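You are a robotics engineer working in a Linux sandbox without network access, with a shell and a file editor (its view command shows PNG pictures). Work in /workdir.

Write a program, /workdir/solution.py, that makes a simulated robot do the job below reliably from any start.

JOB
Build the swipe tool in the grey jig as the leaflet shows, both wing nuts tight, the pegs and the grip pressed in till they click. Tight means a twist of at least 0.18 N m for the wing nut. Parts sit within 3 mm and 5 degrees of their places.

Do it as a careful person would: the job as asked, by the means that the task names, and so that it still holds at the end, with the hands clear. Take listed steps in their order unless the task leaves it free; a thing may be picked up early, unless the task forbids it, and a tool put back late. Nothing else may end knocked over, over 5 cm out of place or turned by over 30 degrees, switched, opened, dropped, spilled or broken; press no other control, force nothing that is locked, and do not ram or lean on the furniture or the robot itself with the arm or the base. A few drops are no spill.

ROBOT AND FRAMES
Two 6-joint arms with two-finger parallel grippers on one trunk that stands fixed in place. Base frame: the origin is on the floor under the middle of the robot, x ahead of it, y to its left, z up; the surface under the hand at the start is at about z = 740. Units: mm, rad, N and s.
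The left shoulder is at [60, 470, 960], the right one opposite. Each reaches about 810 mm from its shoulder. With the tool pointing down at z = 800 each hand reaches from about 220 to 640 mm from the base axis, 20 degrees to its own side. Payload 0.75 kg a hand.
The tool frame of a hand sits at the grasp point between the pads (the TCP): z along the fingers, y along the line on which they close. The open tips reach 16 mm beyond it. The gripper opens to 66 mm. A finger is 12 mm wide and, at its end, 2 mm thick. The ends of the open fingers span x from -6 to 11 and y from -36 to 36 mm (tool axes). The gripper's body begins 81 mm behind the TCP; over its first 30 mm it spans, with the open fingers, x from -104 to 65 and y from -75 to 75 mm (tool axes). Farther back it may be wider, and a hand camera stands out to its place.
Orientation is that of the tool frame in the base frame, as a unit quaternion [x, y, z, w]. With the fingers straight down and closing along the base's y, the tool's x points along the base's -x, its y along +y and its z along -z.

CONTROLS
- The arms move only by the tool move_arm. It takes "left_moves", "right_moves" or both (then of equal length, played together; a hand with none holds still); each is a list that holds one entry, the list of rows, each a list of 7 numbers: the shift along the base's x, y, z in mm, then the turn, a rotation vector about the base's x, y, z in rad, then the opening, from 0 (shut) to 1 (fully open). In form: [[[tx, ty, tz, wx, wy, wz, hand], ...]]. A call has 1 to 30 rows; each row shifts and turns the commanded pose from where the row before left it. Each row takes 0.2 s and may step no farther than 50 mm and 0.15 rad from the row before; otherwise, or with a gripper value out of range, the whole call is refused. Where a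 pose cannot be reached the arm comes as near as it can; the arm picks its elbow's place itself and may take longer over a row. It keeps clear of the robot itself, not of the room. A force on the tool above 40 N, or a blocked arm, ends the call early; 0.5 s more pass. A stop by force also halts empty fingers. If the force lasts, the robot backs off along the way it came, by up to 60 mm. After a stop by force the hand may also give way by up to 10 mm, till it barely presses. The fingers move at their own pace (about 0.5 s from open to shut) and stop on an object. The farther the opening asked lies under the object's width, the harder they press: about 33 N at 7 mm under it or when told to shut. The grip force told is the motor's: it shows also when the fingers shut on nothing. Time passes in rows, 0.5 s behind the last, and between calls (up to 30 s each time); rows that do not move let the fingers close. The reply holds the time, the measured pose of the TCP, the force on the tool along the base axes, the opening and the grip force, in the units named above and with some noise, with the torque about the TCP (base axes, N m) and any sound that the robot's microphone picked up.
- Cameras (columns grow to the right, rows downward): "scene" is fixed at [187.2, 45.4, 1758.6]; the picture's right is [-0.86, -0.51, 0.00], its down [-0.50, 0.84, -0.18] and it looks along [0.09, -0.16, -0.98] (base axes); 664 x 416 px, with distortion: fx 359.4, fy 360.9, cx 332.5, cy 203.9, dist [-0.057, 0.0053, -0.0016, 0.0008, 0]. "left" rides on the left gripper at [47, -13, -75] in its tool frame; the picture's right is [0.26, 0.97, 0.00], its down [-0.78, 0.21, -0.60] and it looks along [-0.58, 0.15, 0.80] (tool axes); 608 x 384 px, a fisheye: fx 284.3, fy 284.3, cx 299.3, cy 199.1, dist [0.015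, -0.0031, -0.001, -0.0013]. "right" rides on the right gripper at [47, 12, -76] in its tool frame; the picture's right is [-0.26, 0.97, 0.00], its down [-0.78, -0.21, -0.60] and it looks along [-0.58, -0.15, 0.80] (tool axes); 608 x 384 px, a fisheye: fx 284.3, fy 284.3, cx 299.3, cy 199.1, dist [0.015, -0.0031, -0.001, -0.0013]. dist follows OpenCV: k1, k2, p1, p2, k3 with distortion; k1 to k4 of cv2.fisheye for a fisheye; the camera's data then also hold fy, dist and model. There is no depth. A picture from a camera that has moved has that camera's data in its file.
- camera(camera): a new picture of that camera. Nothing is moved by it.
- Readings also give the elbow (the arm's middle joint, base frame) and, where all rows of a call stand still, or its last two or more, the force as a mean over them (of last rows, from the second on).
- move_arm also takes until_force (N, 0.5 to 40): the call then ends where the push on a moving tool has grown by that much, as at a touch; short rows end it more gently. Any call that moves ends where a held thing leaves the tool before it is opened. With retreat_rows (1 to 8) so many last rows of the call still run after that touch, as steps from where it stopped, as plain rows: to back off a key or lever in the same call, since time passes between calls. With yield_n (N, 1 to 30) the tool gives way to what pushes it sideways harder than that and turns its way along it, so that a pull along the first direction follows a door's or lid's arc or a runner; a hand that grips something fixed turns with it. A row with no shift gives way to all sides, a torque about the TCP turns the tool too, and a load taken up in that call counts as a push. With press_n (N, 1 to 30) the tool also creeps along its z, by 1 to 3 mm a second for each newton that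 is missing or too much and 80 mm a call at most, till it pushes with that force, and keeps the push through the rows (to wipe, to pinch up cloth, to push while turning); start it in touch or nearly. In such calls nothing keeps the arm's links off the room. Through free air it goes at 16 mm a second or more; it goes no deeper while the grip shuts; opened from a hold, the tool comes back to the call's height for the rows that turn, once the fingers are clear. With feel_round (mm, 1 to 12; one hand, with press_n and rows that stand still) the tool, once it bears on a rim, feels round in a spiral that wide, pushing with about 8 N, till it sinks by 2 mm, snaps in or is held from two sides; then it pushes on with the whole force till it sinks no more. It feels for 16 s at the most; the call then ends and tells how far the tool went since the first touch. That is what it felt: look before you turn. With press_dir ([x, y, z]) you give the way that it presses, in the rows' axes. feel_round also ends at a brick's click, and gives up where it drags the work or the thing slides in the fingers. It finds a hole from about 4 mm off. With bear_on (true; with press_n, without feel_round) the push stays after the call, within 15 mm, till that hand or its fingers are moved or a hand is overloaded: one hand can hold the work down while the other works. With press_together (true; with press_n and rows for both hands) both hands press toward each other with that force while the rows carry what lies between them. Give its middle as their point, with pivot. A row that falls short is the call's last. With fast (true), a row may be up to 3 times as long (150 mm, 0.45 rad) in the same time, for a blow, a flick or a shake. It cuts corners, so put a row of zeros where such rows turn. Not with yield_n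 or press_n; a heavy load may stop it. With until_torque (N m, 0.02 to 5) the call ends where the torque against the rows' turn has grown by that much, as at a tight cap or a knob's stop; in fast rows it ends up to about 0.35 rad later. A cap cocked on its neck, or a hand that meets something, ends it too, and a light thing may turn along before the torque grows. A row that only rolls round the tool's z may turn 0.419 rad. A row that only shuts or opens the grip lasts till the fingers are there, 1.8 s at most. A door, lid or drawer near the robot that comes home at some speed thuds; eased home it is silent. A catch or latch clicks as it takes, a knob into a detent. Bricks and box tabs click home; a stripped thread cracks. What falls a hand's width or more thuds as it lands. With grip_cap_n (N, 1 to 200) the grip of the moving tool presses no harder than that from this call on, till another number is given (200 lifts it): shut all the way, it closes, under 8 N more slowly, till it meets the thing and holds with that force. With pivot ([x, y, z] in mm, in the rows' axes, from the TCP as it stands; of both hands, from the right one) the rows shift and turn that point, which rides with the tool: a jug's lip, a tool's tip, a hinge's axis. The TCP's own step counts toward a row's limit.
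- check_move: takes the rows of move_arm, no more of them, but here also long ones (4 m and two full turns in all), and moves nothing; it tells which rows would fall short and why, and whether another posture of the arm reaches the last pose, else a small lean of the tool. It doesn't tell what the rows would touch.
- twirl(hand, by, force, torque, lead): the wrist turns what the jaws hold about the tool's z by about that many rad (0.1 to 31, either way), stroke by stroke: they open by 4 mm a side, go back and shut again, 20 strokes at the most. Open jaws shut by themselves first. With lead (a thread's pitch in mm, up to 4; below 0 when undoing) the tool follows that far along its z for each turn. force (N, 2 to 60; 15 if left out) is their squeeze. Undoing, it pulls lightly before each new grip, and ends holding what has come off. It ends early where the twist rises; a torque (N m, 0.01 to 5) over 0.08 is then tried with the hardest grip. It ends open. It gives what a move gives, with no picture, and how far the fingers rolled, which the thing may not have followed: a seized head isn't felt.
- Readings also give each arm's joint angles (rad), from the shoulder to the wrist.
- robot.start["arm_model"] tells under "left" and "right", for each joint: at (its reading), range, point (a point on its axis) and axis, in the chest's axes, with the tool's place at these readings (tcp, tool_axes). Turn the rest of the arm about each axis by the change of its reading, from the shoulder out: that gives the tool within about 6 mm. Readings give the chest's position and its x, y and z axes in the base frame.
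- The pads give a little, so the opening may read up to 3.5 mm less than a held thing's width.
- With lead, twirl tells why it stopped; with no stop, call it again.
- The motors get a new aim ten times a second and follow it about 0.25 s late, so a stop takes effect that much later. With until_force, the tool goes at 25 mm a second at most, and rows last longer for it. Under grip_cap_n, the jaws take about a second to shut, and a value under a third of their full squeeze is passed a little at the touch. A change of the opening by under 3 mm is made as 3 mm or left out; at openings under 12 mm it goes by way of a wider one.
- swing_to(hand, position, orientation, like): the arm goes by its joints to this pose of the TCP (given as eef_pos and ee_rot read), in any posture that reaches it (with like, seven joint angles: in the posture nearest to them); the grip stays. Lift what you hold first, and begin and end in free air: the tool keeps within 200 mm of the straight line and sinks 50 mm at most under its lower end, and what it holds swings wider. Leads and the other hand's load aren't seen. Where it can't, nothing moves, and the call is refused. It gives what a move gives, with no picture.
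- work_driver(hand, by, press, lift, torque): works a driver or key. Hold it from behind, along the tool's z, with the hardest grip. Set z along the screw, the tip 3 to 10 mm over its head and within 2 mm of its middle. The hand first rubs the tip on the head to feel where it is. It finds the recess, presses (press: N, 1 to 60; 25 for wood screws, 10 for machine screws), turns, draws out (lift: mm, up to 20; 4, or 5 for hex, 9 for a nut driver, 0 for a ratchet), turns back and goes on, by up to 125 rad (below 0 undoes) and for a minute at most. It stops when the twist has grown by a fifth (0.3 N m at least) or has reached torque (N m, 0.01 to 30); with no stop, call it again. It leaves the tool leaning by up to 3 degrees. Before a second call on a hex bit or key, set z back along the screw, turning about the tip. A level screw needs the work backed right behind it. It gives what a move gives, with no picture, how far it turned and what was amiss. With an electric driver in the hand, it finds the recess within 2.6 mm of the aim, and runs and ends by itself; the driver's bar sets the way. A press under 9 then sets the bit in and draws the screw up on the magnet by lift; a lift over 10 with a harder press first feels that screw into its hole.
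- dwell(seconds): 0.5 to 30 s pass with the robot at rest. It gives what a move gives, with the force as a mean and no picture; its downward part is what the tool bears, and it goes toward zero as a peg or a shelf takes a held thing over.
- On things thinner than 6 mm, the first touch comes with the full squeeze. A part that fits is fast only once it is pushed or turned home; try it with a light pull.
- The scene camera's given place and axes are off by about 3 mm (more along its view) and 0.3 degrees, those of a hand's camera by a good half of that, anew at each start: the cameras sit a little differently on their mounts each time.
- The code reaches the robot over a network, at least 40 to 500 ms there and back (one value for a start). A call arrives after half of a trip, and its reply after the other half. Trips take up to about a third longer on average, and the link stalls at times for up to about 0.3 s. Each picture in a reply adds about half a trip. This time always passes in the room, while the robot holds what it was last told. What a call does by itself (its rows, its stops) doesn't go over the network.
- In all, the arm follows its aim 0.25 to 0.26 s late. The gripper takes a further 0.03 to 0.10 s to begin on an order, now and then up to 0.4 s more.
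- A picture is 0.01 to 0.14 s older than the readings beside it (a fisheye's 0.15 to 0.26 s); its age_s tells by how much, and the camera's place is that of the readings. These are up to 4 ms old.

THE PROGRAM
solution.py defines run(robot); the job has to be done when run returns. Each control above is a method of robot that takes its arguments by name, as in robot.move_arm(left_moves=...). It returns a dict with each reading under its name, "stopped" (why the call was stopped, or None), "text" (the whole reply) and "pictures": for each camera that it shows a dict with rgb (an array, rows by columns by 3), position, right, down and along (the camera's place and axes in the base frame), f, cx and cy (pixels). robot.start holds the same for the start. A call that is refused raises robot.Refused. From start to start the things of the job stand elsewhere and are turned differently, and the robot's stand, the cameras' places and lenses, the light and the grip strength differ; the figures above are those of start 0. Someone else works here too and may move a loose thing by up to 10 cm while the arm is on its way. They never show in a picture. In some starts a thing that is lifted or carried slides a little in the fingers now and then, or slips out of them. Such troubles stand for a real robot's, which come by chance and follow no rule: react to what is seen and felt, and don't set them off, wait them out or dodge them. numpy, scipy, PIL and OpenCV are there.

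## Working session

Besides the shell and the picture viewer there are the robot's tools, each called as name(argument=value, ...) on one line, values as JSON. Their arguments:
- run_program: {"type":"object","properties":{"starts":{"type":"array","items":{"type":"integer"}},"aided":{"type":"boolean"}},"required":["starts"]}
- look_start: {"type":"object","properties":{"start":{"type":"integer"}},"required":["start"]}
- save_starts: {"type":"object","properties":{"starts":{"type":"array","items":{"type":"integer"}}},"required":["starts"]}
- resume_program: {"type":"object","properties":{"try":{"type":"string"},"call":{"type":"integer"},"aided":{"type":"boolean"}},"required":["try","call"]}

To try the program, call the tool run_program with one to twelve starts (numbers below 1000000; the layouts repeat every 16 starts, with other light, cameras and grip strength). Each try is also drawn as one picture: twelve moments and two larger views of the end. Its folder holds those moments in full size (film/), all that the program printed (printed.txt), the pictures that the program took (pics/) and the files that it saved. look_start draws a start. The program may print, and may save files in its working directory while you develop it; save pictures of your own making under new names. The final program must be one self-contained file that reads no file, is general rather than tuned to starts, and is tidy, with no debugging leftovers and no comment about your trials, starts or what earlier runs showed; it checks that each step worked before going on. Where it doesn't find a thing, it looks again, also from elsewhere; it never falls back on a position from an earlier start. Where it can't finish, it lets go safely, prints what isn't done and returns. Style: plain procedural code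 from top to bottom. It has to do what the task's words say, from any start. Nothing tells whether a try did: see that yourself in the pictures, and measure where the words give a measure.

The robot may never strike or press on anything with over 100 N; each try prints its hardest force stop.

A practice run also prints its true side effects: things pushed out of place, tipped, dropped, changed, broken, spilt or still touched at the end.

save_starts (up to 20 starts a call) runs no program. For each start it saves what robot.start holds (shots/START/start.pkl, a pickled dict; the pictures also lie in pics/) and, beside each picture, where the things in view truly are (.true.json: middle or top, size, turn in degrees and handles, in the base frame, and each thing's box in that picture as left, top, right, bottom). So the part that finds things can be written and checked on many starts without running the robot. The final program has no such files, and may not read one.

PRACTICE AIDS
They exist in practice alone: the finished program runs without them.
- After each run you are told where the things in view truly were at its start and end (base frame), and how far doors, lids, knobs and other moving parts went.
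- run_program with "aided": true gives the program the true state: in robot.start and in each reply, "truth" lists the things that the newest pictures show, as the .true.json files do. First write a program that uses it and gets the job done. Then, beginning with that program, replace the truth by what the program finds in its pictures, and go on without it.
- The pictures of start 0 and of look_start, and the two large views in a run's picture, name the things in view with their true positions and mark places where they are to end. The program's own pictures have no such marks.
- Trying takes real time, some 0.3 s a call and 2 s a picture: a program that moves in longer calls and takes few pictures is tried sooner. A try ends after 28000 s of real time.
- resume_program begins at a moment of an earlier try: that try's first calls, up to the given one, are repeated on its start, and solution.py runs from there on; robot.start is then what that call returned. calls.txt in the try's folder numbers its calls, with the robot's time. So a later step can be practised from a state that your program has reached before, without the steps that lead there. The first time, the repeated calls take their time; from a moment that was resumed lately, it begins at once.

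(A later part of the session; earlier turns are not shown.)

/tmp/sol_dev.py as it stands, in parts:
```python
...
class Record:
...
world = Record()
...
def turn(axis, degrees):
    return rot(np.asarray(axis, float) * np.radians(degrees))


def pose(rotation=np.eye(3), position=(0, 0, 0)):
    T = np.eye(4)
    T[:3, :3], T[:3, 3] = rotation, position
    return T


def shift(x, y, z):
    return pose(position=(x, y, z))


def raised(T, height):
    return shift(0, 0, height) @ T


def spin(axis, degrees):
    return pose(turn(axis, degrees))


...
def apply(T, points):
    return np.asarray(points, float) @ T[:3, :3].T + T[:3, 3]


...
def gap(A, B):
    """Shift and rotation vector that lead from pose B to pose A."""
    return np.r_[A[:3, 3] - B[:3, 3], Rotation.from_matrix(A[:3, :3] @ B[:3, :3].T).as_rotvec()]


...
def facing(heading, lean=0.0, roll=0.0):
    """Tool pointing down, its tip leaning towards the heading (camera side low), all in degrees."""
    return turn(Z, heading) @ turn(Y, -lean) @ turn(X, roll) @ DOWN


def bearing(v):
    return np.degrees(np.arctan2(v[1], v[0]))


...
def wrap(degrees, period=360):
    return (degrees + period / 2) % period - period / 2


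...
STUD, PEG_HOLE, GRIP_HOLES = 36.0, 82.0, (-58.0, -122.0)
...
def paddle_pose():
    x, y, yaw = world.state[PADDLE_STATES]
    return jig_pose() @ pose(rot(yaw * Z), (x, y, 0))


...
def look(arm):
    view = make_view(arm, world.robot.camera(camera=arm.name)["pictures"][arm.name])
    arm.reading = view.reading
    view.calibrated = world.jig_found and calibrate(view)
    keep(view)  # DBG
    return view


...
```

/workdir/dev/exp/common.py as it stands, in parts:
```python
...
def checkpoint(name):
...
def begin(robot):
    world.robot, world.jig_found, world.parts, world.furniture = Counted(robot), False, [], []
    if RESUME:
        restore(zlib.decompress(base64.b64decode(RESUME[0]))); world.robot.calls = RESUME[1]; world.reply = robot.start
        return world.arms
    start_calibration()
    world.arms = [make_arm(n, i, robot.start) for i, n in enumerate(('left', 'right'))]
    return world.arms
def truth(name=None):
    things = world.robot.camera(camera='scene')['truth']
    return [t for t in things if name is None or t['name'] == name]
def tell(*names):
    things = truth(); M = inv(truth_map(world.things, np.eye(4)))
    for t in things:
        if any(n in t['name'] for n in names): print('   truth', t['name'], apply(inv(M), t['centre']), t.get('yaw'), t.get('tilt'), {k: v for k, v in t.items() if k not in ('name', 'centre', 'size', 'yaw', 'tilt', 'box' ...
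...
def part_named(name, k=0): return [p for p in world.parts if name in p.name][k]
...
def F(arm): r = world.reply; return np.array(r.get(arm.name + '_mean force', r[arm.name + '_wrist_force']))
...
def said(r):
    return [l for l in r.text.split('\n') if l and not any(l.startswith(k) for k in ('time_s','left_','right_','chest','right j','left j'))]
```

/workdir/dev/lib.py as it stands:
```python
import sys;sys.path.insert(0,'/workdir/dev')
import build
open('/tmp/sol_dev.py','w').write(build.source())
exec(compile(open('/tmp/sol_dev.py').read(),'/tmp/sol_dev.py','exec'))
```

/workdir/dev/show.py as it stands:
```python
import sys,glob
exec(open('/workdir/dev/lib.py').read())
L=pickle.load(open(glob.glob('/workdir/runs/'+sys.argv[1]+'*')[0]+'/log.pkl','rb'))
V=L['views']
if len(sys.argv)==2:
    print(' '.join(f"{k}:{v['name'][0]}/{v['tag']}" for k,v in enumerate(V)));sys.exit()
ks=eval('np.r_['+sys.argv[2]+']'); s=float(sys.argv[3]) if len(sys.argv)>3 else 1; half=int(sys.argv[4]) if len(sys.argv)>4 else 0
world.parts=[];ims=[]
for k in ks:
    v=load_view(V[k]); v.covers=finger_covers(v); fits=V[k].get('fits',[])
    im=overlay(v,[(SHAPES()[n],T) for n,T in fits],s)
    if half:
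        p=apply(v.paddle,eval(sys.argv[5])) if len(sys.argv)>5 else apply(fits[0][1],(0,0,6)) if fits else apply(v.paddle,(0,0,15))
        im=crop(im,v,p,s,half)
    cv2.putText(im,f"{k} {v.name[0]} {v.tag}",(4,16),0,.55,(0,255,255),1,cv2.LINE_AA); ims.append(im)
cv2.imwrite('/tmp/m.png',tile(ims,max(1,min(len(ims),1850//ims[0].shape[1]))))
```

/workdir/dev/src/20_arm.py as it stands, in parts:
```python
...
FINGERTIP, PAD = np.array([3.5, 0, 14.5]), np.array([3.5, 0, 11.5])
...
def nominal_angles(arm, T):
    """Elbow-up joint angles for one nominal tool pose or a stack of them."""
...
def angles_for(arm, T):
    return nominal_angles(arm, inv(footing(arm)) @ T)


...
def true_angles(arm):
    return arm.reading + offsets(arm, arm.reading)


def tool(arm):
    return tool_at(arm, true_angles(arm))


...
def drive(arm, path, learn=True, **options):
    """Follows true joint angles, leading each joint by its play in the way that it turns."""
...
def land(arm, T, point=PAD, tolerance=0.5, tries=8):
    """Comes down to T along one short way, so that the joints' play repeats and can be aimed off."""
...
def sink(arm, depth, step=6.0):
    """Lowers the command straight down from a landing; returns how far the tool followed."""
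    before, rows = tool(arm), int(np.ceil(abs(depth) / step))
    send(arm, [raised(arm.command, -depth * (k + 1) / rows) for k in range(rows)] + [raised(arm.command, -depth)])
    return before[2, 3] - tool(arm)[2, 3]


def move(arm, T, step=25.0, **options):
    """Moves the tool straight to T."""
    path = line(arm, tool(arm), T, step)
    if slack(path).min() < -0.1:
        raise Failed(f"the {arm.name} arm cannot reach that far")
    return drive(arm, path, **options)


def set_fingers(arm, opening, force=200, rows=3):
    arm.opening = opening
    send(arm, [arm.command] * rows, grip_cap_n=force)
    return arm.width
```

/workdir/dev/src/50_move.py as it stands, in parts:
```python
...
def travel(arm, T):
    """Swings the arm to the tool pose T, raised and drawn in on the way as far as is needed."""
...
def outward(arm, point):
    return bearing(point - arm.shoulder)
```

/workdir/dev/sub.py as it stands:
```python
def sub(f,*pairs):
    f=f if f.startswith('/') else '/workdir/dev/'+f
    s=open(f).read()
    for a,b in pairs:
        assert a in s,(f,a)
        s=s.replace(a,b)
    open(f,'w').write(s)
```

resume_program(try="016_start0", call=189, aided=true)

```text
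start 0: the program ran to its end; ended at 839 s after 199 calls; force stops 0; side effects: none; picture: runs/017_start0/film.png
truly, at the start (base frame, mm): swipe sheet middle [378.0, 221.0, 761.0], turned 2.0 degrees; rubber strip middle [380.0, 161.0, 761.0], turned 2.0 degrees; clamp bar middle [383.0, 108.0, 763.0], turned 2.0 degrees; wing nut middle [328.0, -292.0, 761.0], turned -179.0 degrees; wing nut middle [277.0, -307.0, 747.0], turned -32.0 degrees; guide peg middle [307.0, -197.0, 751.0], turned -95.0 degrees; guide peg middle [429.0, -197.0, 751.0], turned -105.0 degrees; teal grip middle [343.0, -410.0, 751.0], turned 0.0 degrees; parts block middle [390.0, -290.0, 750.0], turned -90.0 degrees; swipe paddle middle [378.0, -75.0, 768.0], turned -90.0 degrees; strip rest middle [380.0, 171.0, 750.0], turned -88.0 degrees; leaflet middle [719.0, -195.0, 873.0], turned -90.0 degrees
truly, at the end (base frame, mm): swipe sheet middle [460.0, -76.0, 762.0], turned -90.0 degrees; rubber strip middle [444.0, -75.0, 764.0], turned -90.0 degrees; clamp bar middle [444.0, -76.0, 769.0], turned -90.0 degrees; wing nut middle [444.0, -111.0, 781.0], turned -140.0 degrees; wing nut middle [277.0, -307.0, 747.0], turned -32.0 degrees; guide peg middle [307.0, -197.0, 751.0], turned -95.0 degrees; guide peg middle [429.0, -197.0, 751.0], turned -105.0 degrees; swipe paddle middle [377.0, -75.0, 768.0], turned -90.0 degrees; parts block middle [390.0, -290.0, 750.0], turned -90.0 degrees; leaflet middle [719.0, -195.0, 873.0], turned -90.0 degrees; strip rest middle [380.0, 171.0, 750.0], turned -88.0 degrees
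None), (0.11, [4.1, 3.9, 5.4], None)]
4 wings 126.0 [777.0, 795.0] 0 j6 -1.47 at [-1.05 -0.62 -0.72] {}
    [(-0.216, [2.4, 4.7, 5.4], None), (-0.082, [8.9, -3.7, 5.9], None), (-0.154, [1.4, -6.9, -3.2], None)]
5 wings -23.0 [777.0, 795.0] 0 j6 -1.99 at [-0.91 -0.17 -1.84] {}
    [(-0.181, [-0.1, 4.6, 1.9], None), (0.047, [8.2, 3.4, 10.5], None), (-0.26, [8.3, -4.8, 5.2], None)]
6 wings -179.0 [776.0, 794.0] 0 j6 -2.37 at [-0.89 -0.32 -1.26] {}
    [(-0.078, [-1.5, 3.4, 0.8], None), (0.039, [0.4, 4.9, 5.0], None), (0.06, [4.6, -0.7, 4.9], None)]
7 wings 114.0 [776.0, 794.0] 0 j6 -1.31 at [-0.64 -0.24 -0.44] {}
    [(-0.244, [3.1, 2.3, 3.9], None), (-0.117, [4.1, -0.8, 3.7], None), (-0.087, [8.8, -1.9, 9.7], None)]
8 wings -57.0 [776.0, 794.0] 0 j6 -1.47 at [-1.89 -0.45 -0.75] {}
    [(-0.138, [3.1, 3.6, 3.5], None), (0.095, [4.2, 0.3, 3.7], None), (-0.188, [8.6, -1.0, 9.4], None)]
9 wings 126.0 [775.0, 793.0] 0 j6 -1.47 at [-0.6   0.14 -0.84] {}
    [(0.026, [2.1, 2.7, 3.9], None), (0.067, [4.5, -1.0, 4.2], None), (0.135, [6.0, -2.4, 9.1], 'stopped in row 12 (right hand): the torque grew by the amount asked; the commanded pose is now the measured one', 'stopped in row 12 (right hand): the torque grew by the amount asked; the commanded pose is now the measured one')]
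== checkpoint stop9 call 312 t=656.9
10 wings -50.0 [775.0, 793.0] 0 j6 -1.57 at [-1.76  1.06 -0.59] {}
    [(0.034, [2.5, 4.1, 3.6], None), (-0.021, [10.7, -1.5, 6.7], None), (-0.125, [7.4, -5.7, 2.5], None)]
11 wings 157.0 [774.0, 792.0] 0 j6 -1.99 at [-0.12  0.13 -0.81] {}
    [(-0.076, [-0.8, 3.8, 1.6], None), (-0.15, [8.6, 3.7, 8.2], None), (0.06, [11.8, -7.8, 3.2], None)]
12 wings 24.0 [774.0, 792.0] 0 j6 -2.79 at [-0.27 -0.23 -0.59] {}
    [(0.042, [-0.5, 0.8, -0.3], None), (-0.075, [1.2, 4.9, 6.8], None), (-0.172, [12.5, -4.1, 9.8], None)]
13 wings -114.0 [773.0, 791.0] 0 j6 -0.48 at [-0.87 -0.    0.05] {}
    [(0.068, [1.1, -1.1, -0.4], None), (-0.148, [-2.0, -0.5, -0.2], None), (0.048, [-2.7, 1.4, -1.7], None)]
14 wings 172.0 [773.0, 791.0] 0 j6 -2.21 at [-0.25 -0.37 -0.74] {}
    [(-0.112, [-0.3, 3.1, 0.9], None), (0.065, [6.0, 4.8, 9.1], None), (-0.126, [7.8, -5.5, 3.6], None)]
15 wings 19.0 [773.0, 791.0] 0 j6 -2.74 at [-0.26 -0.2  -0.76] {}
    [(-0.161, [1.7, 1.2, 1.0], None), (-0.006, [3.1, 7.1, 5.3], None), (-0.138, [9.5, -1.8, 6.1], None)]
{'name': 'wing nut', 'centre': [444.0, -111.0, 781.0], 'size': [32.0, 14.0, 18.0], 'yaw': -140.0, 'tilt': 0, 'foot_top_z': [772.0, 790.0]}
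```

```bash
cd /workdir; cut -c1-330 runs/017_start0/printed.txt
```

```text
0 wings 50.0 [778.0, 796.0] 0 j6 -0.18 at [-0.84  0.45 -0.18] {}
    [(0.042, [0.4, -1.6, -0.3], None), (0.061, [-3.5, 0.8, -1.2], None), (-0.121, [-1.6, 1.1, 0.2], None)]
1 wings 3.0 [778.0, 796.0] 0 j6 -2.42 at [-1.28 -0.25 -2.31] {}
    [(0.08, [-2.9, 3.9, 0.6], None), (-0.097, [-1.1, 3.6, 4.6], None), (-0.115, [-1.9, 0.2, -1.4], None)]
2 wings -20.0 [778.0, 796.0] 0 j6 -2.05 at [-0.05  0.01 -0.85] {}
    [(-0.015, [-0.9, 3.3, 1.3], None), (-0.008, [8.2, 3.8, 8.6], None), (-0.226, [8.5, -8.6, 2.6], None)]
3 wings -157.0 [777.0, 795.0] 0 j6 -2.79 at [-0.55  0.32 -0.36] {}
    [(0.003, [0.9, 0.4, 0.8], None), (0.067, [-1.7, 4.9, 2.3], None), (0.11, [4.1, 3.9, 5.4], None)]
4 wings 126.0 [777.0, 795.0] 0 j6 -1.47 at [-1.05 -0.62 -0.72] {}
    [(-0.216, [2.4, 4.7, 5.4], None), (-0.082, [8.9, -3.7, 5.9], None), (-0.154, [1.4, -6.9, -3.2], None)]
5 wings -23.0 [777.0, 795.0] 0 j6 -1.99 at [-0.91 -0.17 -1.84] {}
    [(-0.181, [-0.1, 4.6, 1.9], None), (0.047, [8.2, 3.4, 10.5], None), (-0.26, [8.3, -4.8, 5.2], None)]
6 wings -179.0 [776.0, 794.0] 0 j6 -2.37 at [-0.89 -0.32 -1.26] {}
    [(-0.078, [-1.5, 3.4, 0.8], None), (0.039, [0.4, 4.9, 5.0], None), (0.06, [4.6, -0.7, 4.9], None)]
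7 wings 114.0 [776.0, 794.0] 0 j6 -1.31 at [-0.64 -0.24 -0.44] {}
    [(-0.244, [3.1, 2.3, 3.9], None), (-0.117, [4.1, -0.8, 3.7], None), (-0.087, [8.8, -1.9, 9.7], None)]
8 wings -57.0 [776.0, 794.0] 0 j6 -1.47 at [-1.89 -0.45 -0.75] {}
    [(-0.138, [3.1, 3.6, 3.5], None), (0.095, [4.2, 0.3, 3.7], None), (-0.188, [8.6, -1.0, 9.4], None)]
9 wings 126.0 [775.0, 793.0] 0 j6 -1.47 at [-0.6   0.14 -0.84] {}
    [(0.026, [2.1, 2.7, 3.9], None), (0.067, [4.5, -1.0, 4.2], None), (0.135, [6.0, -2.4, 9.1], 'stopped in row 12 (right hand): the torque grew by the amount asked; the commanded pose is now the measured one', 'stopped in row 12 (right hand): the torque grew by the amount asked; the commanded pose is now the measured one')]
== checkpoint stop9 call 312 t=656.9
10 wings -50.0 [775.0, 793.0] 0 j6 -1.57 at [-1.76  1.06 -0.59] {}
    [(0.034, [2.5, 4.1, 3.6], None), (-0.021, [10.7, -1.5, 6.7], None), (-0.125, [7.4, -5.7, 2.5], None)]
11 wings 157.0 [774.0, 792.0] 0 j6 -1.99 at [-0.12  0.13 -0.81] {}
    [(-0.076, [-0.8, 3.8, 1.6], None), (-0.15, [8.6, 3.7, 8.2], None), (0.06, [11.8, -7.8, 3.2], None)]
12 wings 24.0 [774.0, 792.0] 0 j6 -2.79 at [-0.27 -0.23 -0.59] {}
    [(0.042, [-0.5, 0.8, -0.3], None), (-0.075, [1.2, 4.9, 6.8], None), (-0.172, [12.5, -4.1, 9.8], None)]
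13 wings -114.0 [773.0, 791.0] 0 j6 -0.48 at [-0.87 -0.    0.05] {}
    [(0.068, [1.1, -1.1, -0.4], None), (-0.148, [-2.0, -0.5, -0.2], None), (0.048, [-2.7, 1.4, -1.7], None)]
14 wings 172.0 [773.0, 791.0] 0 j6 -2.21 at [-0.25 -0.37 -0.74] {}
    [(-0.112, [-0.3, 3.1, 0.9], None), (0.065, [6.0, 4.8, 9.1], None), (-0.126, [7.8, -5.5, 3.6], None)]
15 wings 19.0 [773.0, 791.0] 0 j6 -2.74 at [-0.26 -0.2  -0.76] {}
    [(-0.161, [1.7, 1.2, 1.0], None), (-0.006, [3.1, 7.1, 5.3], None), (-0.138, [9.5, -1.8, 6.1], None)]
{'name': 'wing nut', 'centre': [444.0, -111.0, 781.0], 'size': [32.0, 14.0, 18.0], 'yaw': -140.0, 'tilt': 0, 'foot_top_z': [772.0, 790.0]}
```

```bash
cd /workdir/dev; python3 - <<'E'
exec(open('/workdir/dev/lib.py').read())
L=pickle.load(open('/workdir/runs/017_start0/log.pkl','rb'))
T=L['trace']; arm=Record(**L['arms'][1])
for k,t in enumerate(T[:48]):
    c=nominal_angles(arm,t['command'])
    print(k,len(t['rows']),'t',t['reply']['time_s'],'cmd-read',t['command'][:3,3]-np.array(t['reply']['right_eef_pos']),'cmd',c*1e3,'lag',(c-t['reading'])*1e3,'way',t['way'].astype(int),t['reply']['right_wrist_force'],t['reply']['right_width'])
E
rm -f /tmp/m.png; python3 show.py 017 0:5 3 300 "(0,-36,26)"
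```

```text
0 3 t 362.4 cmd-read [ 3.05  3.53 21.99] cmd [1021.83  986.55 1037.67 -777.87 1345.59 2019.13] lag [ -1.09 -45.8    4.52  -2.16  -2.57   5.82] way [-1 -1 -1  1  1 -1] [3.7, 4.7, -5.6] 18.8
1 25 t 368.4 cmd-read [ 0.05 -1.27  3.29] cmd [ 723.41  659.31 1578.34   90.89  393.39 -218.26] lag [-1.41 -9.82  5.4  -3.34  0.14  0.9 ] way [-1  1  1  1 -1 -1] [2.0, 0.3, 5.7] 18.8
2 5 t 370.1 cmd-read [-1.25  0.83  3.09] cmd [ 726.94  692.83 1584.65   90.89  355.82 -219.93] lag [ 4.22 -9.18  6.49 -9.58 -4.83 12.33] way [ 1  1  1  1 -1 -1] [2.1, 1.4, 4.1] 18.8
3 5 t 371.7 cmd-read [-1.05  0.43  3.99] cmd [ 728.12  699.59 1585.11   84.3   352.67 -210.17] lag [  0.96 -11.21   6.24   7.78  -1.38  -9.64] way [ 1  1  1  1 -1 -1] [1.4, 1.1, 4.3] 18.8
4 4 t 373.5 cmd-read [-0.95  0.73  3.69] cmd [ 728.12  730.18 1589.77   93.27  317.56 -219.67] lag [  0.73 -10.53   7.56  14.1   -5.66 -15.69] way [ 1  1  1  1 -1 -1] [1.6, 1.5, 5.3] 18.8
5 2 t 374.6 cmd-read [-0.75  0.83  3.89] cmd [ 728.12  730.4  1589.8    93.34  317.31 -219.75] lag [  0.6  -10.46   6.52  14.09  -4.68 -15.77] way [ 1  1  1  1 -1 -1] [1.0, 1.5, 4.9] 18.8
6 12 t 378.0 cmd-read [ 3.65  3.23 16.29] cmd [ 726.2   709.42 1583.07   25.91  330.85  820.41] lag [  0.02 -31.26   1.2   -0.02  -4.04   5.27] way [-1  0  0 -1  1  1] [0.3, 0.4, -2.7] 19.0
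7 12 t 383.0 cmd-read [ 2.45 -0.27  7.59] cmd [ 730.1   723.93 1589.15   23.44  345.57 1805.54] lag [ -3.24 -16.99   5.74  -2.    -6.8    2.94] way [1 1 1 1 1 1] [-2.5, -1.8, 0.8] 18.5
8 12 t 386.7 cmd-read [5.45 0.93 9.99] cmd [ 725.89  723.95 1577.08   53.14  356.88 2752.68] lag [ -6.53 -17.3   -0.15   7.58 -10.92   1.04] way [-1  1 -1  1  1  1] [-7.5, -4.0, 2.0] 18.5
9 7 t 389.1 cmd-read [ 4.75  1.13 16.09] cmd [ 731.33  707.58 1583.69   28.87  356.26 2309.25] lag [ -5.22 -33.66   7.73   5.79 -12.17 -11.89] way [ 0  0  0 -1 -1 -1] [3.3, 3.9, -3.1] 19.0
10 4 t 390.6 cmd-read [ 5.35  4.13 22.19] cmd [ 735.02  641.97 1560.87   28.03  434.51 2314.45] lag [ -3.14 -39.42  -4.64  13.    -2.18 -12.87] way [-1 -1 -1  1  1 -1] [0.4, 1.0, -7.9] 18.8
11 30 t 397.5 cmd-read [ 2.95  0.93 18.59] cmd [  726.42   628.99  1602.57    84.79   377.09 -2462.8 ] lag [   -3.89   -42.46    16.62    13.89   -21.5  -1448.65] way [-1 -1  1  1 -1 -1] [10.6, 9.4, -5.5] 18.8
12 14 t 400.9 cmd-read [ 2.35  1.93 18.29] cmd [  726.42   628.99  1602.57    84.79   377.09 -2462.8 ] lag [ -0.2  -38.48   5.93   0.55  -3.72  -4.38] way [-1 -1  1  1 -1 -1] [11.0, 8.1, -4.2] 18.8
13 5 t 402.6 cmd-read [-0.35  0.23  2.99] cmd [  730.15   697.7   1609.93    90.42   334.34 -2469.11] lag [ 0.92 -8.76  6.9   0.71 -7.07  5.85] way [ 1  1  1  1 -1 -1] [1.2, 0.8, 5.1] 18.8
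14 5 t 404.3 cmd-read [-0.85  0.33  3.39] cmd [  729.66   696.25  1610.4     89.36   333.15 -2464.47] lag [  1.86 -11.73  13.37   1.94 -16.79   1.33] way [ 1  1  1  1 -1 -1] [2.3, 2.5, 4.0] 18.8
15 4 t 405.8 cmd-read [-0.15  0.53  3.89] cmd [  729.66   727.6   1614.42    99.58   297.94 -2475.22] lag [  1.11 -11.26  10.56   3.17 -14.41  -0.45] way [ 1  1  1  1 -1 -1] [0.8, 0.1, 4.4] 18.8
16 2 t 406.8 cmd-read [0.05 0.63 6.19] cmd [  729.66   723.05  1613.97    97.99   302.91 -2473.56] lag [  1.37 -16.29  10.25  -1.2  -10.59   1.8 ] way [ 1  1  1  1 -1 -1] [1.8, 2.2, 1.2] 18.8
17 12 t 410.3 cmd-read [ 6.35 -0.97 13.19] cmd [  728.94   713.51  1603.65   103.05   289.15 -1082.85] lag [ -9.01 -25.58   2.09  -3.03  -5.6   10.32] way [ 0  0  0 -1 -1  1] [-2.6, -0.3, -1.9] 18.8
18 12 t 413.8 cmd-read [ 3.05 -3.27  6.99] cmd [ 727.07  713.37 1609.66   33.77  286.62  383.42] lag [ -9.23 -17.72   7.53   5.96  -1.55  -2.09] way [-1  0  1 -1  1  1] [-2.0, 0.5, 2.7] 18.5
19 12 t 416.9 cmd-read [ 1.85 -1.27  5.29] cmd [ 727.05  727.87 1609.59   11.22  305.88 1811.6 ] lag [ -3.63 -13.6    8.15  -4.8   -8.64  10.92] way [-1  1  1  1  1  1] [-1.1, 0.6, 2.0] 18.8
20 7 t 418.9 cmd-read [ 3.95  2.43 13.69] cmd [ 731.48  715.65 1601.52   14.6   303.56 1349.87] lag [ -2.44 -25.13  -2.65   7.09   1.7   -8.56] way [ 0  0  0  1 -1 -1] [2.1, 2.2, -2.2] 18.8
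21 4 t 420.4 cmd-read [ 5.75  4.53 22.39] cmd [ 732.32  645.47 1590.75   17.92  364.61 1344.61] lag [ -2.42 -38.06  -9.24  10.74   4.42  -9.29] way [-1 -1 -1  1  1 -1] [0.2, 0.7, -8.7] 18.8
22 30 t 427.3 cmd-read [ 4.75  3.93 21.19] cmd [  728.24   631.75  1586.6     83.7    385.87 -2095.27] lag [  1.25 -38.35  -2.59 -10.62  -4.77 -94.4 ] way [-1 -1 -1  1  1 -1] [-2.0, -1.6, -6.9] 18.8
23 2 t 428.4 cmd-read [ 4.85  3.53 20.59] cmd [  728.24   631.75  1586.6     83.7    385.87 -2095.27] lag [  1.07 -37.43  -2.03 -14.02  -5.59  16.27] way [-1 -1 -1  1  1 -1] [0.3, 1.0, -7.3] 18.8
24 5 t 430.1 cmd-read [-1.05  0.13  3.89] cmd [  731.39   697.31  1608.23    78.83   329.02 -2083.75] lag [  3.09 -12.34   9.99 -10.42  -7.74  11.52] way [ 1  1  1  1 -1 -1] [2.3, 1.5, 5.4] 18.8
25 5 t 431.8 cmd-read [-0.25  0.03  2.99] cmd [  731.93   695.54  1608.69    77.26   330.71 -2083.13] lag [ 1.15 -9.12  8.05 -4.13 -9.07  9.24] way [ 1  1  1  1 -1 -1] [3.0, 0.9, 3.8] 18.8
26 4 t 433.2 cmd-read [-0.85  0.23  3.09] cmd [  731.93   726.81  1612.81    86.19   295.44 -2092.51] lag [  2.22 -10.11   9.83  -4.13  -9.98   8.31] way [ 1  1  1  1 -1 -1] [2.0, 1.7, 4.9] 18.8
27 2 t 434.3 cmd-read [-0.75  0.33  3.99] cmd [  731.93   725.44  1612.68    85.77   296.93 -2092.07] lag [  1.69 -12.11  10.27   0.52  -9.83   3.73] way [ 1  1  1  1 -1 -1] [1.3, 1.5, 4.4] 18.8
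28 12 t 437.4 cmd-read [ 4.95 -0.37 11.99] cmd [ 730.94  713.51 1602.5    53.64  278.55 -667.29] lag [ -5.43 -23.52   2.53 -12.54  -5.21  23.49] way [ 0  0  0 -1 -1  1] [-0.4, 1.3, -1.1] 19.2
29 12 t 442.1 cmd-read [-7.05 -4.37 -4.91] cmd [ 728.95  728.01 1608.19  -18.91  285.05  802.13] lag [  0.9   -3.78  17.91  18.49  11.28 -13.09] way [-1  1  1 -1  1  1] [2.9, 1.0, 7.7] 17.8
30 12 t 446.7 cmd-read [-8.95  9.13  0.99] cmd [ 733.11  727.85 1608.34  -14.41  305.91 2204.09] lag [ 23.18  -5.48   9.4   12.37 -11.64   2.13] way [1 1 1 1 1 1] [2.4, -2.6, 12.5] 18.5
31 7 t 448.8 cmd-read [ 3.35  1.93 12.19] cmd [ 710.54  709.37 1598.85  -52.06  303.46 1769.35] lag [ -3.88 -23.91   3.63  19.33  -9.74 -25.18] way [ 0  0  0 -1 -1 -1] [0.2, -0.6, -1.3] 18.8
32 4 t 450.3 cmd-read [ 4.15  5.23 22.49] cmd [ 712.72  640.51 1580.82  -57.01  372.03 1777.72] lag [ -1.01 -41.02  -0.9   22.62  -8.48 -24.85] way [-1 -1 -1  1  1 -1] [-0.8, -0.3, -7.5] 18.8
33 30 t 457.2 cmd-read [-2.55  6.03 18.59] cmd [  727.82   629.36  1606.13    81.45   366.12 -2827.69] lag [    7.06   -40.75     8.28    35.79    -1.11 -1309.64] way [ 1 -1  1  1 -1 -1] [4.0, 3.6, -6.8] 18.8
34 13 t 460.5 cmd-read [ 1.65  3.13 18.39] cmd [  727.82   629.36  1606.13    81.45   366.12 -2827.69] lag [  3.64 -39.42   9.78  -6.07 -12.93   2.96] way [ 1 -1  1  1 -1 -1] [2.3, 2.1, -6.0] 18.8
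35 5 t 462.1 cmd-read [-1.95  0.83  3.19] cmd [  727.25   693.45  1615.43    86.59   322.03 -2829.65] lag [  5.55 -11.03  10.1  -12.73  -8.07  12.04] way [ 1  1  1  1 -1 -1] [1.9, 0.9, 4.2] 18.8
36 5 t 463.8 cmd-read [-1.95  0.33  3.69] cmd [  728.41   693.51  1616.15    84.17   323.34 -2828.38] lag [  4.05 -13.88  15.21  -4.79 -14.6    7.51] way [ 1  1  1  1 -1 -1] [1.6, 2.5, 4.9] 18.8
37 5 t 465.5 cmd-read [-0.95  0.33  3.39] cmd [  728.69   692.61  1617.9     85.16   322.39 -2829.01] lag [  2.53 -11.46  12.06  -3.04 -14.01   6.53] way [ 1  1  1  1 -1 -1] [1.3, 1.6, 4.3] 18.8
38 4 t 467.0 cmd-read [-0.85  0.33  3.79] cmd [  728.69   724.1   1621.9     95.33   287.05 -2839.67] lag [  2.37 -12.16  11.97  -2.88 -13.22   6.29] way [ 1  1  1  1 -1 -1] [2.1, 1.5, 3.7] 18.8
39 2 t 468.0 cmd-read [-0.75  0.43  4.19] cmd [  728.69   723.87  1621.87    95.25   287.3  -2839.59] lag [  1.38 -12.89  11.98   5.89 -13.18  -4.45] way [ 1  1  1  1 -1 -1] [1.1, 1.8, 4.2] 18.8
40 12 t 471.1 cmd-read [ 3.55  2.93 13.89] cmd [  728.07   710.22  1609.91   111.97   272.88 -1459.73] lag [  3.01 -26.37   1.92 -28.04  -8.98  34.31] way [ 0  0  0 -1 -1  1] [1.4, 0.5, -1.8] 19.0
41 12 t 475.0 cmd-read [ 3.75 -1.87 10.69] cmd [ 730.09  710.29 1615.72   53.86  259.44   -4.16] lag [ -7.91 -23.08   2.25   3.26   6.33  -1.98] way [ 1  0  1 -1 -1  1] [1.6, 1.3, -0.9] 19.0
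42 12 t 479.2 cmd-read [ 0.85 -1.27  3.49] cmd [ 726.07  724.83 1603.75   -1.33  277.67 1448.76] lag [ -5.58  -9.26   4.17  25.59   0.05 -28.93] way [-1  1 -1 -1  1  1] [-4.1, -3.6, 5.5] 18.2
43 7 t 481.3 cmd-read [ 4.75  1.43 13.69] cmd [ 732.38  707.89 1599.36  -26.6   261.1  1025.78] lag [ -7.28 -24.61  -1.49  32.49  -2.67 -43.66] way [ 0  0  0  1 -1 -1] [2.2, 3.4, -1.1] 18.8
44 4 t 482.8 cmd-read [ 4.25  5.43 23.79] cmd [ 737.96  637.   1586.42  -41.58  320.89 1048.48] lag [ -0.69 -40.86  -7.02  24.42   1.66 -28.43] way [-1 -1 -1  1  1 -1] [0.6, 1.3, -8.7] 18.8
45 25 t 488.7 cmd-read [ 5.75  3.43 21.59] cmd [  728.92   633.81  1578.47    75.93   386.58 -1510.42] lag [ -0.04 -37.25  -6.79 -16.8    0.39  20.55] way [-1 -1 -1  1  1 -1] [-0.7, 0.8, -7.2] 18.8
46 5 t 490.4 cmd-read [-0.55  1.03  2.49] cmd [  733.52   696.63  1602.94    73.19   338.61 -1500.8 ] lag [  5.21  -6.34   3.63 -22.24  -4.9   28.15] way [ 1  1  1  1 -1 -1] [2.0, 1.6, 4.4] 18.8
47 5 t 492.1 cmd-read [-0.95  0.73  3.49] cmd [  734.34   698.44  1600.38    69.22   339.37 -1496.4 ] lag [  5.38  -9.13   3.22 -24.58   1.07  32.57] way [ 1  1  1  1 -1 -1] [-1.2, 0.6, 3.1] 18.8
```

View /tmp/m.png

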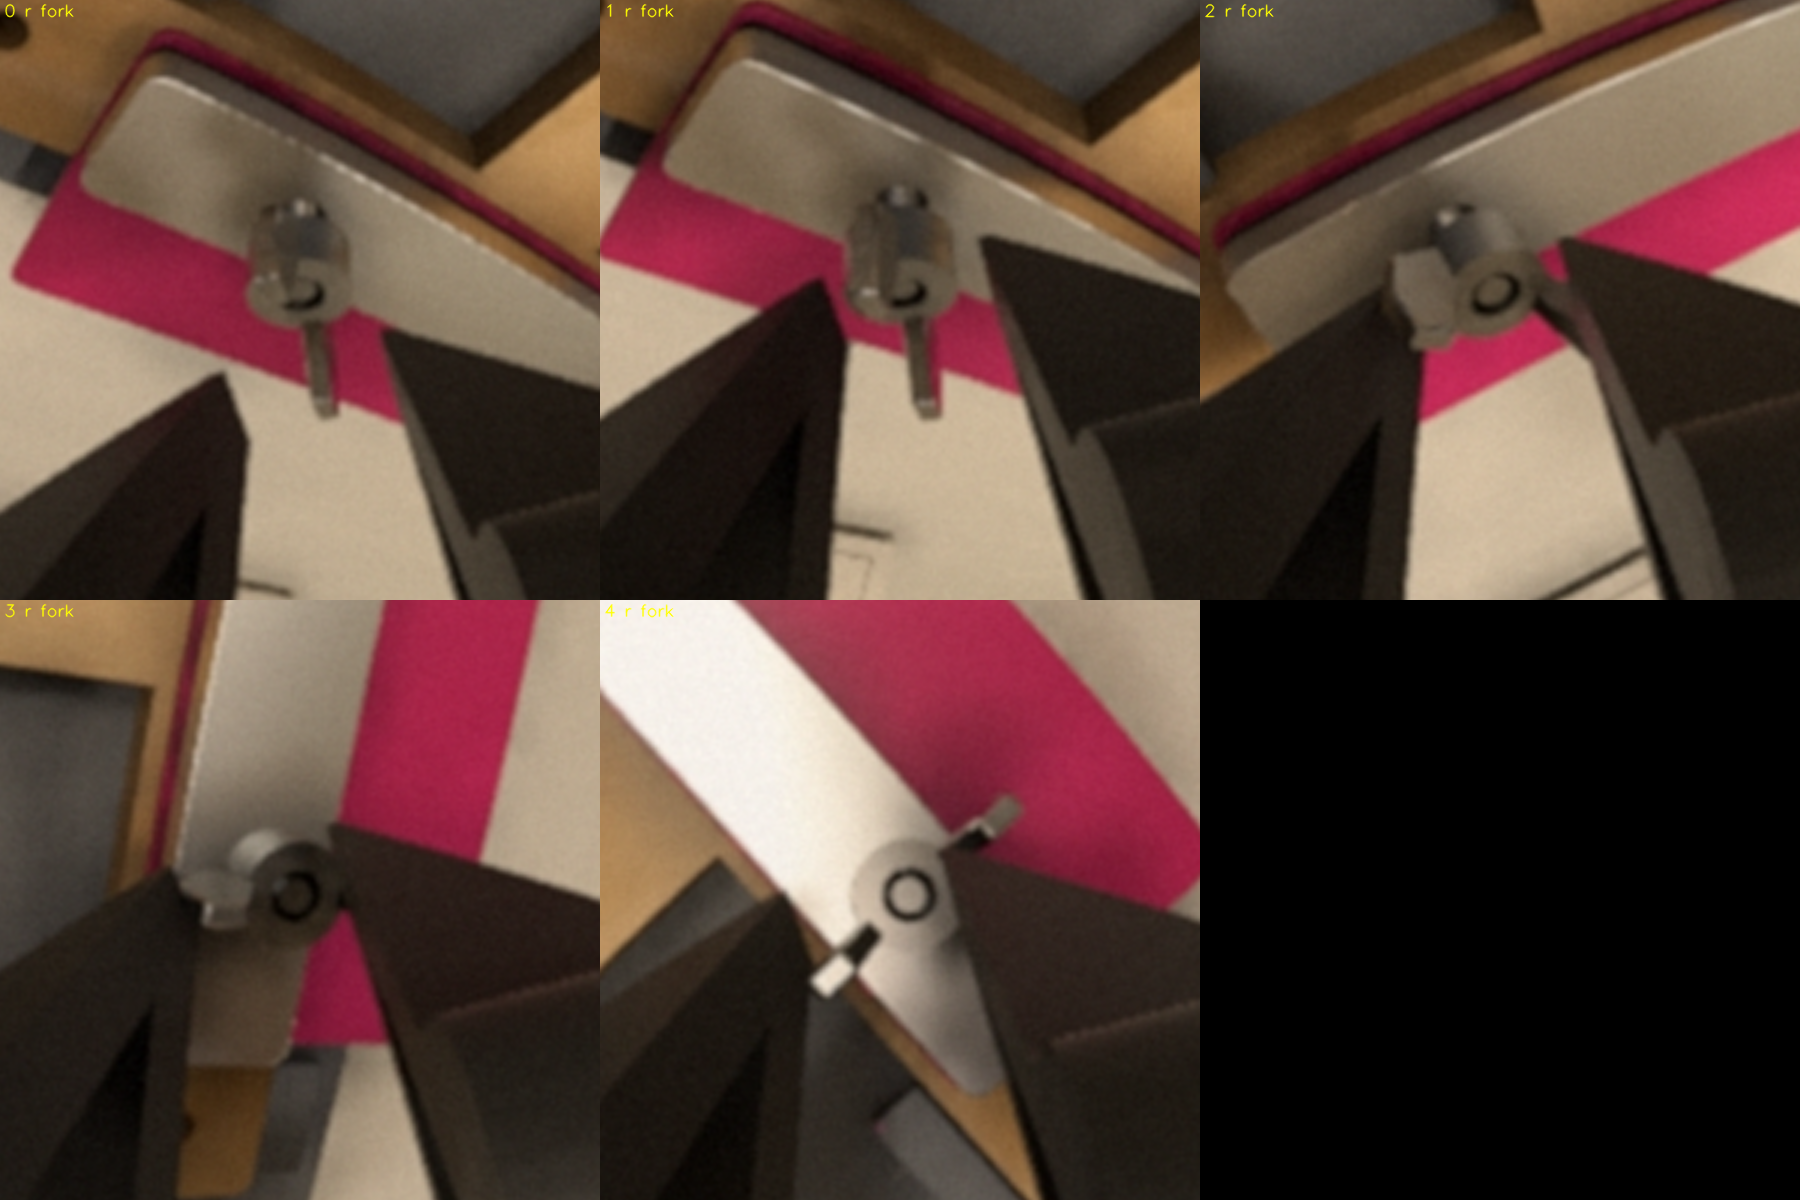

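```bash
cd /workdir/dev; cat >> exp/common.py <<'E'
def nut_truth():
    return min([t for t in truth('wing nut')], key=lambda t: -t['centre'][2])
def twist(arm):
    return round(float(np.array(world.reply[arm.name + '_torque']) @ tool(arm)[:3, 2]), 3)
E
cat > exp/e18.py <<'E'
@guarded
def run(robot):
    left, right = begin(robot)
    arm = right; world.tag = 'stir'
    part = part_named('nut', 0); part.pose = paddle_pose() @ shift(0, -STUD, 18) @ spin(Z, 140)
    centre = apply(paddle_pose(), (0, -STUD, 0))
    set_fingers(arm, 0, 30)
    R = facing(outward(arm, centre), 30) @ turn(Z, 90)
    at = lambda a, z, r=12: pose(R, centre + turn(Z, a) @ (r, 0, z) + turn(Z, outward(arm, centre)) @ (1, 0, 0) - R @ FINGERTIP)
    a = 50 + 90; z = 18 + 8
    travel(arm, at(a, z + 30)); land(arm, at(a, z + 14), FINGERTIP, .9); sink(arm, 14); look(arm)
    print(gap(tool(arm), at(a, z))[:3], true_angles(arm))
    for k in range(26):
        r = drive(arm, np.array([angles_for(arm, at(a - b, z - b / 360)) for b in range(15, 91, 15)]), learn=False)
        a -= 90; z -= .25; t = nut_truth()
        p = turn(Z, -a) @ (apply(tool(arm), FINGERTIP) - centre)
        print(k, 'finger', wrap(a), 'tip r,t,z', p - (0, 0, z), 'wing lead', wrap(a - t['yaw'], 180), t['yaw'], t['foot_top_z'], F(arm), r.stopped, said(r))
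        if k in (1, 2, 3, 4): look(arm)
        if t['foot_top_z'][0] <= 772: break
    move(arm, raised(tool(arm), 30), 10)
    checkpoint('stirred')
    set_fingers(arm, 44); total = 0
    for stroke in range(4):
        t = nut_truth(); print(t)
        options = []
        for phi in (0, 180):
            R = facing(t['yaw'] + 90 + phi); T = pose(R, centre + (t['foot_top_z'][0] - 760 + 9) * Z - R @ FINGERTIP); options.append((angles_for(arm, T)[5], T))
        T = min(options, key=lambda o: o[0])[1]
        travel(arm, raised(T, 30)); land(arm, raised(T, 14), FINGERTIP, .9); sink(arm, 14)
        print('width', set_fingers(arm, 0, 200, 6), world.reply['right_grip_force']); T0 = tool(arm); checkpoint(f'grip{stroke}')
        for k in range(1, 19):
            r = drive(arm, np.array([angles_for(arm, T0 @ shift(*FINGERTIP) @ spin(Z, 10 * k) @ shift(*-FINGERTIP))] * 3), learn=False)
            t = nut_truth(); print('  ', 10 * k, 'hand', round(wrap(bearing(tool(arm)[:, 1]), 180), 1), 'nut', wrap(t['yaw'], 180), t['foot_top_z'], 'twist', twist(arm), 'width', arm.width, F(arm), said(r))
            if abs(twist(arm)) > 1.2: break
        set_fingers(arm, 44); move(arm, raised(tool(arm), 30), 10)
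        if k < 18: break
    print(nut_truth()); tell('paddle', 'bar')
E
python3 build.py e18 016_start0 released
```

```text
resume 016_start0 call 189
1105 lines
```

resume_program(try="016_start0", call=189, aided=true)

```text
start 0: the program ran to its end; ended at 397 s after 23 calls; force stops 0; side effects: none; picture: runs/018_start0/film.png
truly, at the start (base frame, mm): swipe sheet middle [378.0, 221.0, 761.0], turned 2.0 degrees; rubber strip middle [380.0, 161.0, 761.0], turned 2.0 degrees; clamp bar middle [383.0, 108.0, 763.0], turned 2.0 degrees; wing nut middle [328.0, -292.0, 761.0], turned -179.0 degrees; wing nut middle [277.0, -307.0, 747.0], turned -32.0 degrees; guide peg middle [307.0, -197.0, 751.0], turned -95.0 degrees; guide peg middle [429.0, -197.0, 751.0], turned -105.0 degrees; teal grip middle [343.0, -410.0, 751.0], turned 0.0 degrees; parts block middle [390.0, -290.0, 750.0], turned -90.0 degrees; swipe paddle middle [378.0, -75.0, 768.0], turned -90.0 degrees; strip rest middle [380.0, 171.0, 750.0], turned -88.0 degrees; leaflet middle [719.0, -195.0, 873.0], turned -90.0 degrees
truly, at the end (base frame, mm): swipe sheet middle [462.0, -74.0, 762.0], turned -90.0 degrees; rubber strip middle [446.0, -75.0, 764.0], turned -90.0 degrees; clamp bar middle [446.0, -75.0, 769.0], turned -91.0 degrees; wing nut middle [445.0, -111.0, 787.0], turned 47.0 degrees; wing nut middle [277.0, -307.0, 747.0], turned -32.0 degrees; guide peg middle [307.0, -197.0, 751.0], turned -95.0 degrees; guide peg middle [429.0, -197.0, 751.0], turned -105.0 degrees; swipe paddle middle [378.0, -75.0, 768.0], turned -90.0 degrees; parts block middle [390.0, -290.0, 750.0], turned -90.0 degrees; leaflet middle [719.0, -195.0, 873.0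], turned -90.0 degrees; strip rest middle [380.0, 171.0, 750.0], turned -88.0 degrees
[-0.29  0.17  0.87] [0.77 0.74 1.62 0.01 0.26 1.59]
0 finger 50.0 tip r,t,z [11.41  7.38  1.84] wing lead 82.0 -32.0 [740.0, 754.0] [-16.6  -9.9   6.2] None []
== checkpoint stirred call 198 t=375.2
{'name': 'wing nut', 'centre': [277.0, -307.0, 747.0], 'size': [32.0, 14.0, 18.0], 'yaw': -32.0, 'tilt': 90, 'foot_top_z': [740.0, 754.0]}
width 30.8 33.1
== checkpoint grip0 call 206 t=391.6
   10 hand -29.5 nut -32.0 [740.0, 754.0] twist -1.349 width 30.5 [-6.91 -8.25  7.67] []
{'name': 'wing nut', 'centre': [277.0, -307.0, 747.0], 'size': [32.0, 14.0, 18.0], 'yaw': -32.0, 'tilt': 90, 'foot_top_z': [740.0, 754.0]}
   truth clamp bar [0.5 0.  9. ] -91.0 0 {'foot_top_z': [766.0, 772.0]}
   truth swipe paddle [-67.5   0.    8. ] -90.0 0 {'foot_top_z': [752.0, 785.0]}
```

```bash
cd /workdir; cut -c1-200 runs/018_start0/printed.txt
```

```text
[-0.29  0.17  0.87] [0.77 0.74 1.62 0.01 0.26 1.59]
0 finger 50.0 tip r,t,z [11.41  7.38  1.84] wing lead 82.0 -32.0 [740.0, 754.0] [-16.6  -9.9   6.2] None []
== checkpoint stirred call 198 t=375.2
{'name': 'wing nut', 'centre': [277.0, -307.0, 747.0], 'size': [32.0, 14.0, 18.0], 'yaw': -32.0, 'tilt': 90, 'foot_top_z': [740.0, 754.0]}
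width 30.8 33.1
== checkpoint grip0 call 206 t=391.6
   10 hand -29.5 nut -32.0 [740.0, 754.0] twist -1.349 width 30.5 [-6.91 -8.25  7.67] []
{'name': 'wing nut', 'centre': [277.0, -307.0, 747.0], 'size': [32.0, 14.0, 18.0], 'yaw': -32.0, 'tilt': 90, 'foot_top_z': [740.0, 754.0]}
   truth clamp bar [0.5 0.  9. ] -91.0 0 {'foot_top_z': [766.0, 772.0]}
   truth swipe paddle [-67.5   0.    8. ] -90.0 0 {'foot_top_z': [752.0, 785.0]}
```

```bash
cd /workdir/dev; python3 - <<'E'
from sub import sub
sub('exp/common.py',('''    return min([t for t in truth('wing nut')], key=lambda t: -t['centre'][2])''','''    for c in ('scene', 'right', 'left'):
        for t in world.robot.camera(camera=c)['truth']:
            if t['name'] == 'wing nut' and t['centre'][2] > 770: return t'''))
E
python3 build.py e18 016_start0 released
```

```text
resume 016_start0 call 189
1107 lines
```

resume_program(try="016_start0", call=189, aided=true)

```text
start 0: the program ran to its end; ended at 374 s after 10 calls; force stops 0; side effects: swipe nut is still touched; picture: runs/019_start0/film.png
truly, at the start (base frame, mm): swipe sheet middle [378.0, 221.0, 761.0], turned 2.0 degrees; rubber strip middle [380.0, 161.0, 761.0], turned 2.0 degrees; clamp bar middle [383.0, 108.0, 763.0], turned 2.0 degrees; wing nut middle [328.0, -292.0, 761.0], turned -179.0 degrees; wing nut middle [277.0, -307.0, 747.0], turned -32.0 degrees; guide peg middle [307.0, -197.0, 751.0], turned -95.0 degrees; guide peg middle [429.0, -197.0, 751.0], turned -105.0 degrees; teal grip middle [343.0, -410.0, 751.0], turned 0.0 degrees; parts block middle [390.0, -290.0, 750.0], turned -90.0 degrees; swipe paddle middle [378.0, -75.0, 768.0], turned -90.0 degrees; strip rest middle [380.0, 171.0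, 750.0], turned -88.0 degrees; leaflet middle [719.0, -195.0, 873.0], turned -90.0 degrees
truly, at the end (base frame, mm): swipe sheet middle [461.0, -74.0, 762.0], turned -90.0 degrees; rubber strip middle [445.0, -74.0, 765.0], turned -90.0 degrees; clamp bar middle [445.0, -74.0, 770.0], turned -90.0 degrees; wing nut middle [277.0, -307.0, 747.0], turned -32.0 degrees; guide peg middle [307.0, -197.0, 751.0], turned -95.0 degrees; swipe paddle middle [378.0, -74.0, 771.0], turned -90.0 degrees; parts block middle [390.0, -290.0, 750.0], turned -90.0 degrees; leaflet middle [719.0, -195.0, 873.0], turned -90.0 degrees; strip rest middle [380.0, 171.0, 750.0], turned -88.0 degrees
[-0.57  0.3   0.27] [0.77 0.74 1.63 0.   0.25 1.59]
Traceback (most recent call last):
  File "solution.py", line 989, in run
    try: f(robot)
         ~^^^^^^^
  File "solution.py", line 1086, in run
    print(k, 'finger', wrap(a), 'tip r,t,z', p - (0, 0, z), 'wing lead', wrap(a - t['yaw'], 180), t['yaw'], t['foot_top_z'], F(arm), r.stopped, said(r))
                                                                                  ~^^^^^^^
TypeError: 'NoneType' object is not subscriptable
```

```bash
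cd /workdir; cut -c1-200 runs/019_start0/printed.txt
```

```text
[-0.57  0.3   0.27] [0.77 0.74 1.63 0.   0.25 1.59]
Traceback (most recent call last):
  File "solution.py", line 989, in run
    try: f(robot)
         ~^^^^^^^
  File "solution.py", line 1086, in run
    print(k, 'finger', wrap(a), 'tip r,t,z', p - (0, 0, z), 'wing lead', wrap(a - t['yaw'], 180), t['yaw'], t['foot_top_z'], F(arm), r.stopped, said(r))
                                                                                  ~^^^^^^^
TypeError: 'NoneType' object is not subscriptable
```

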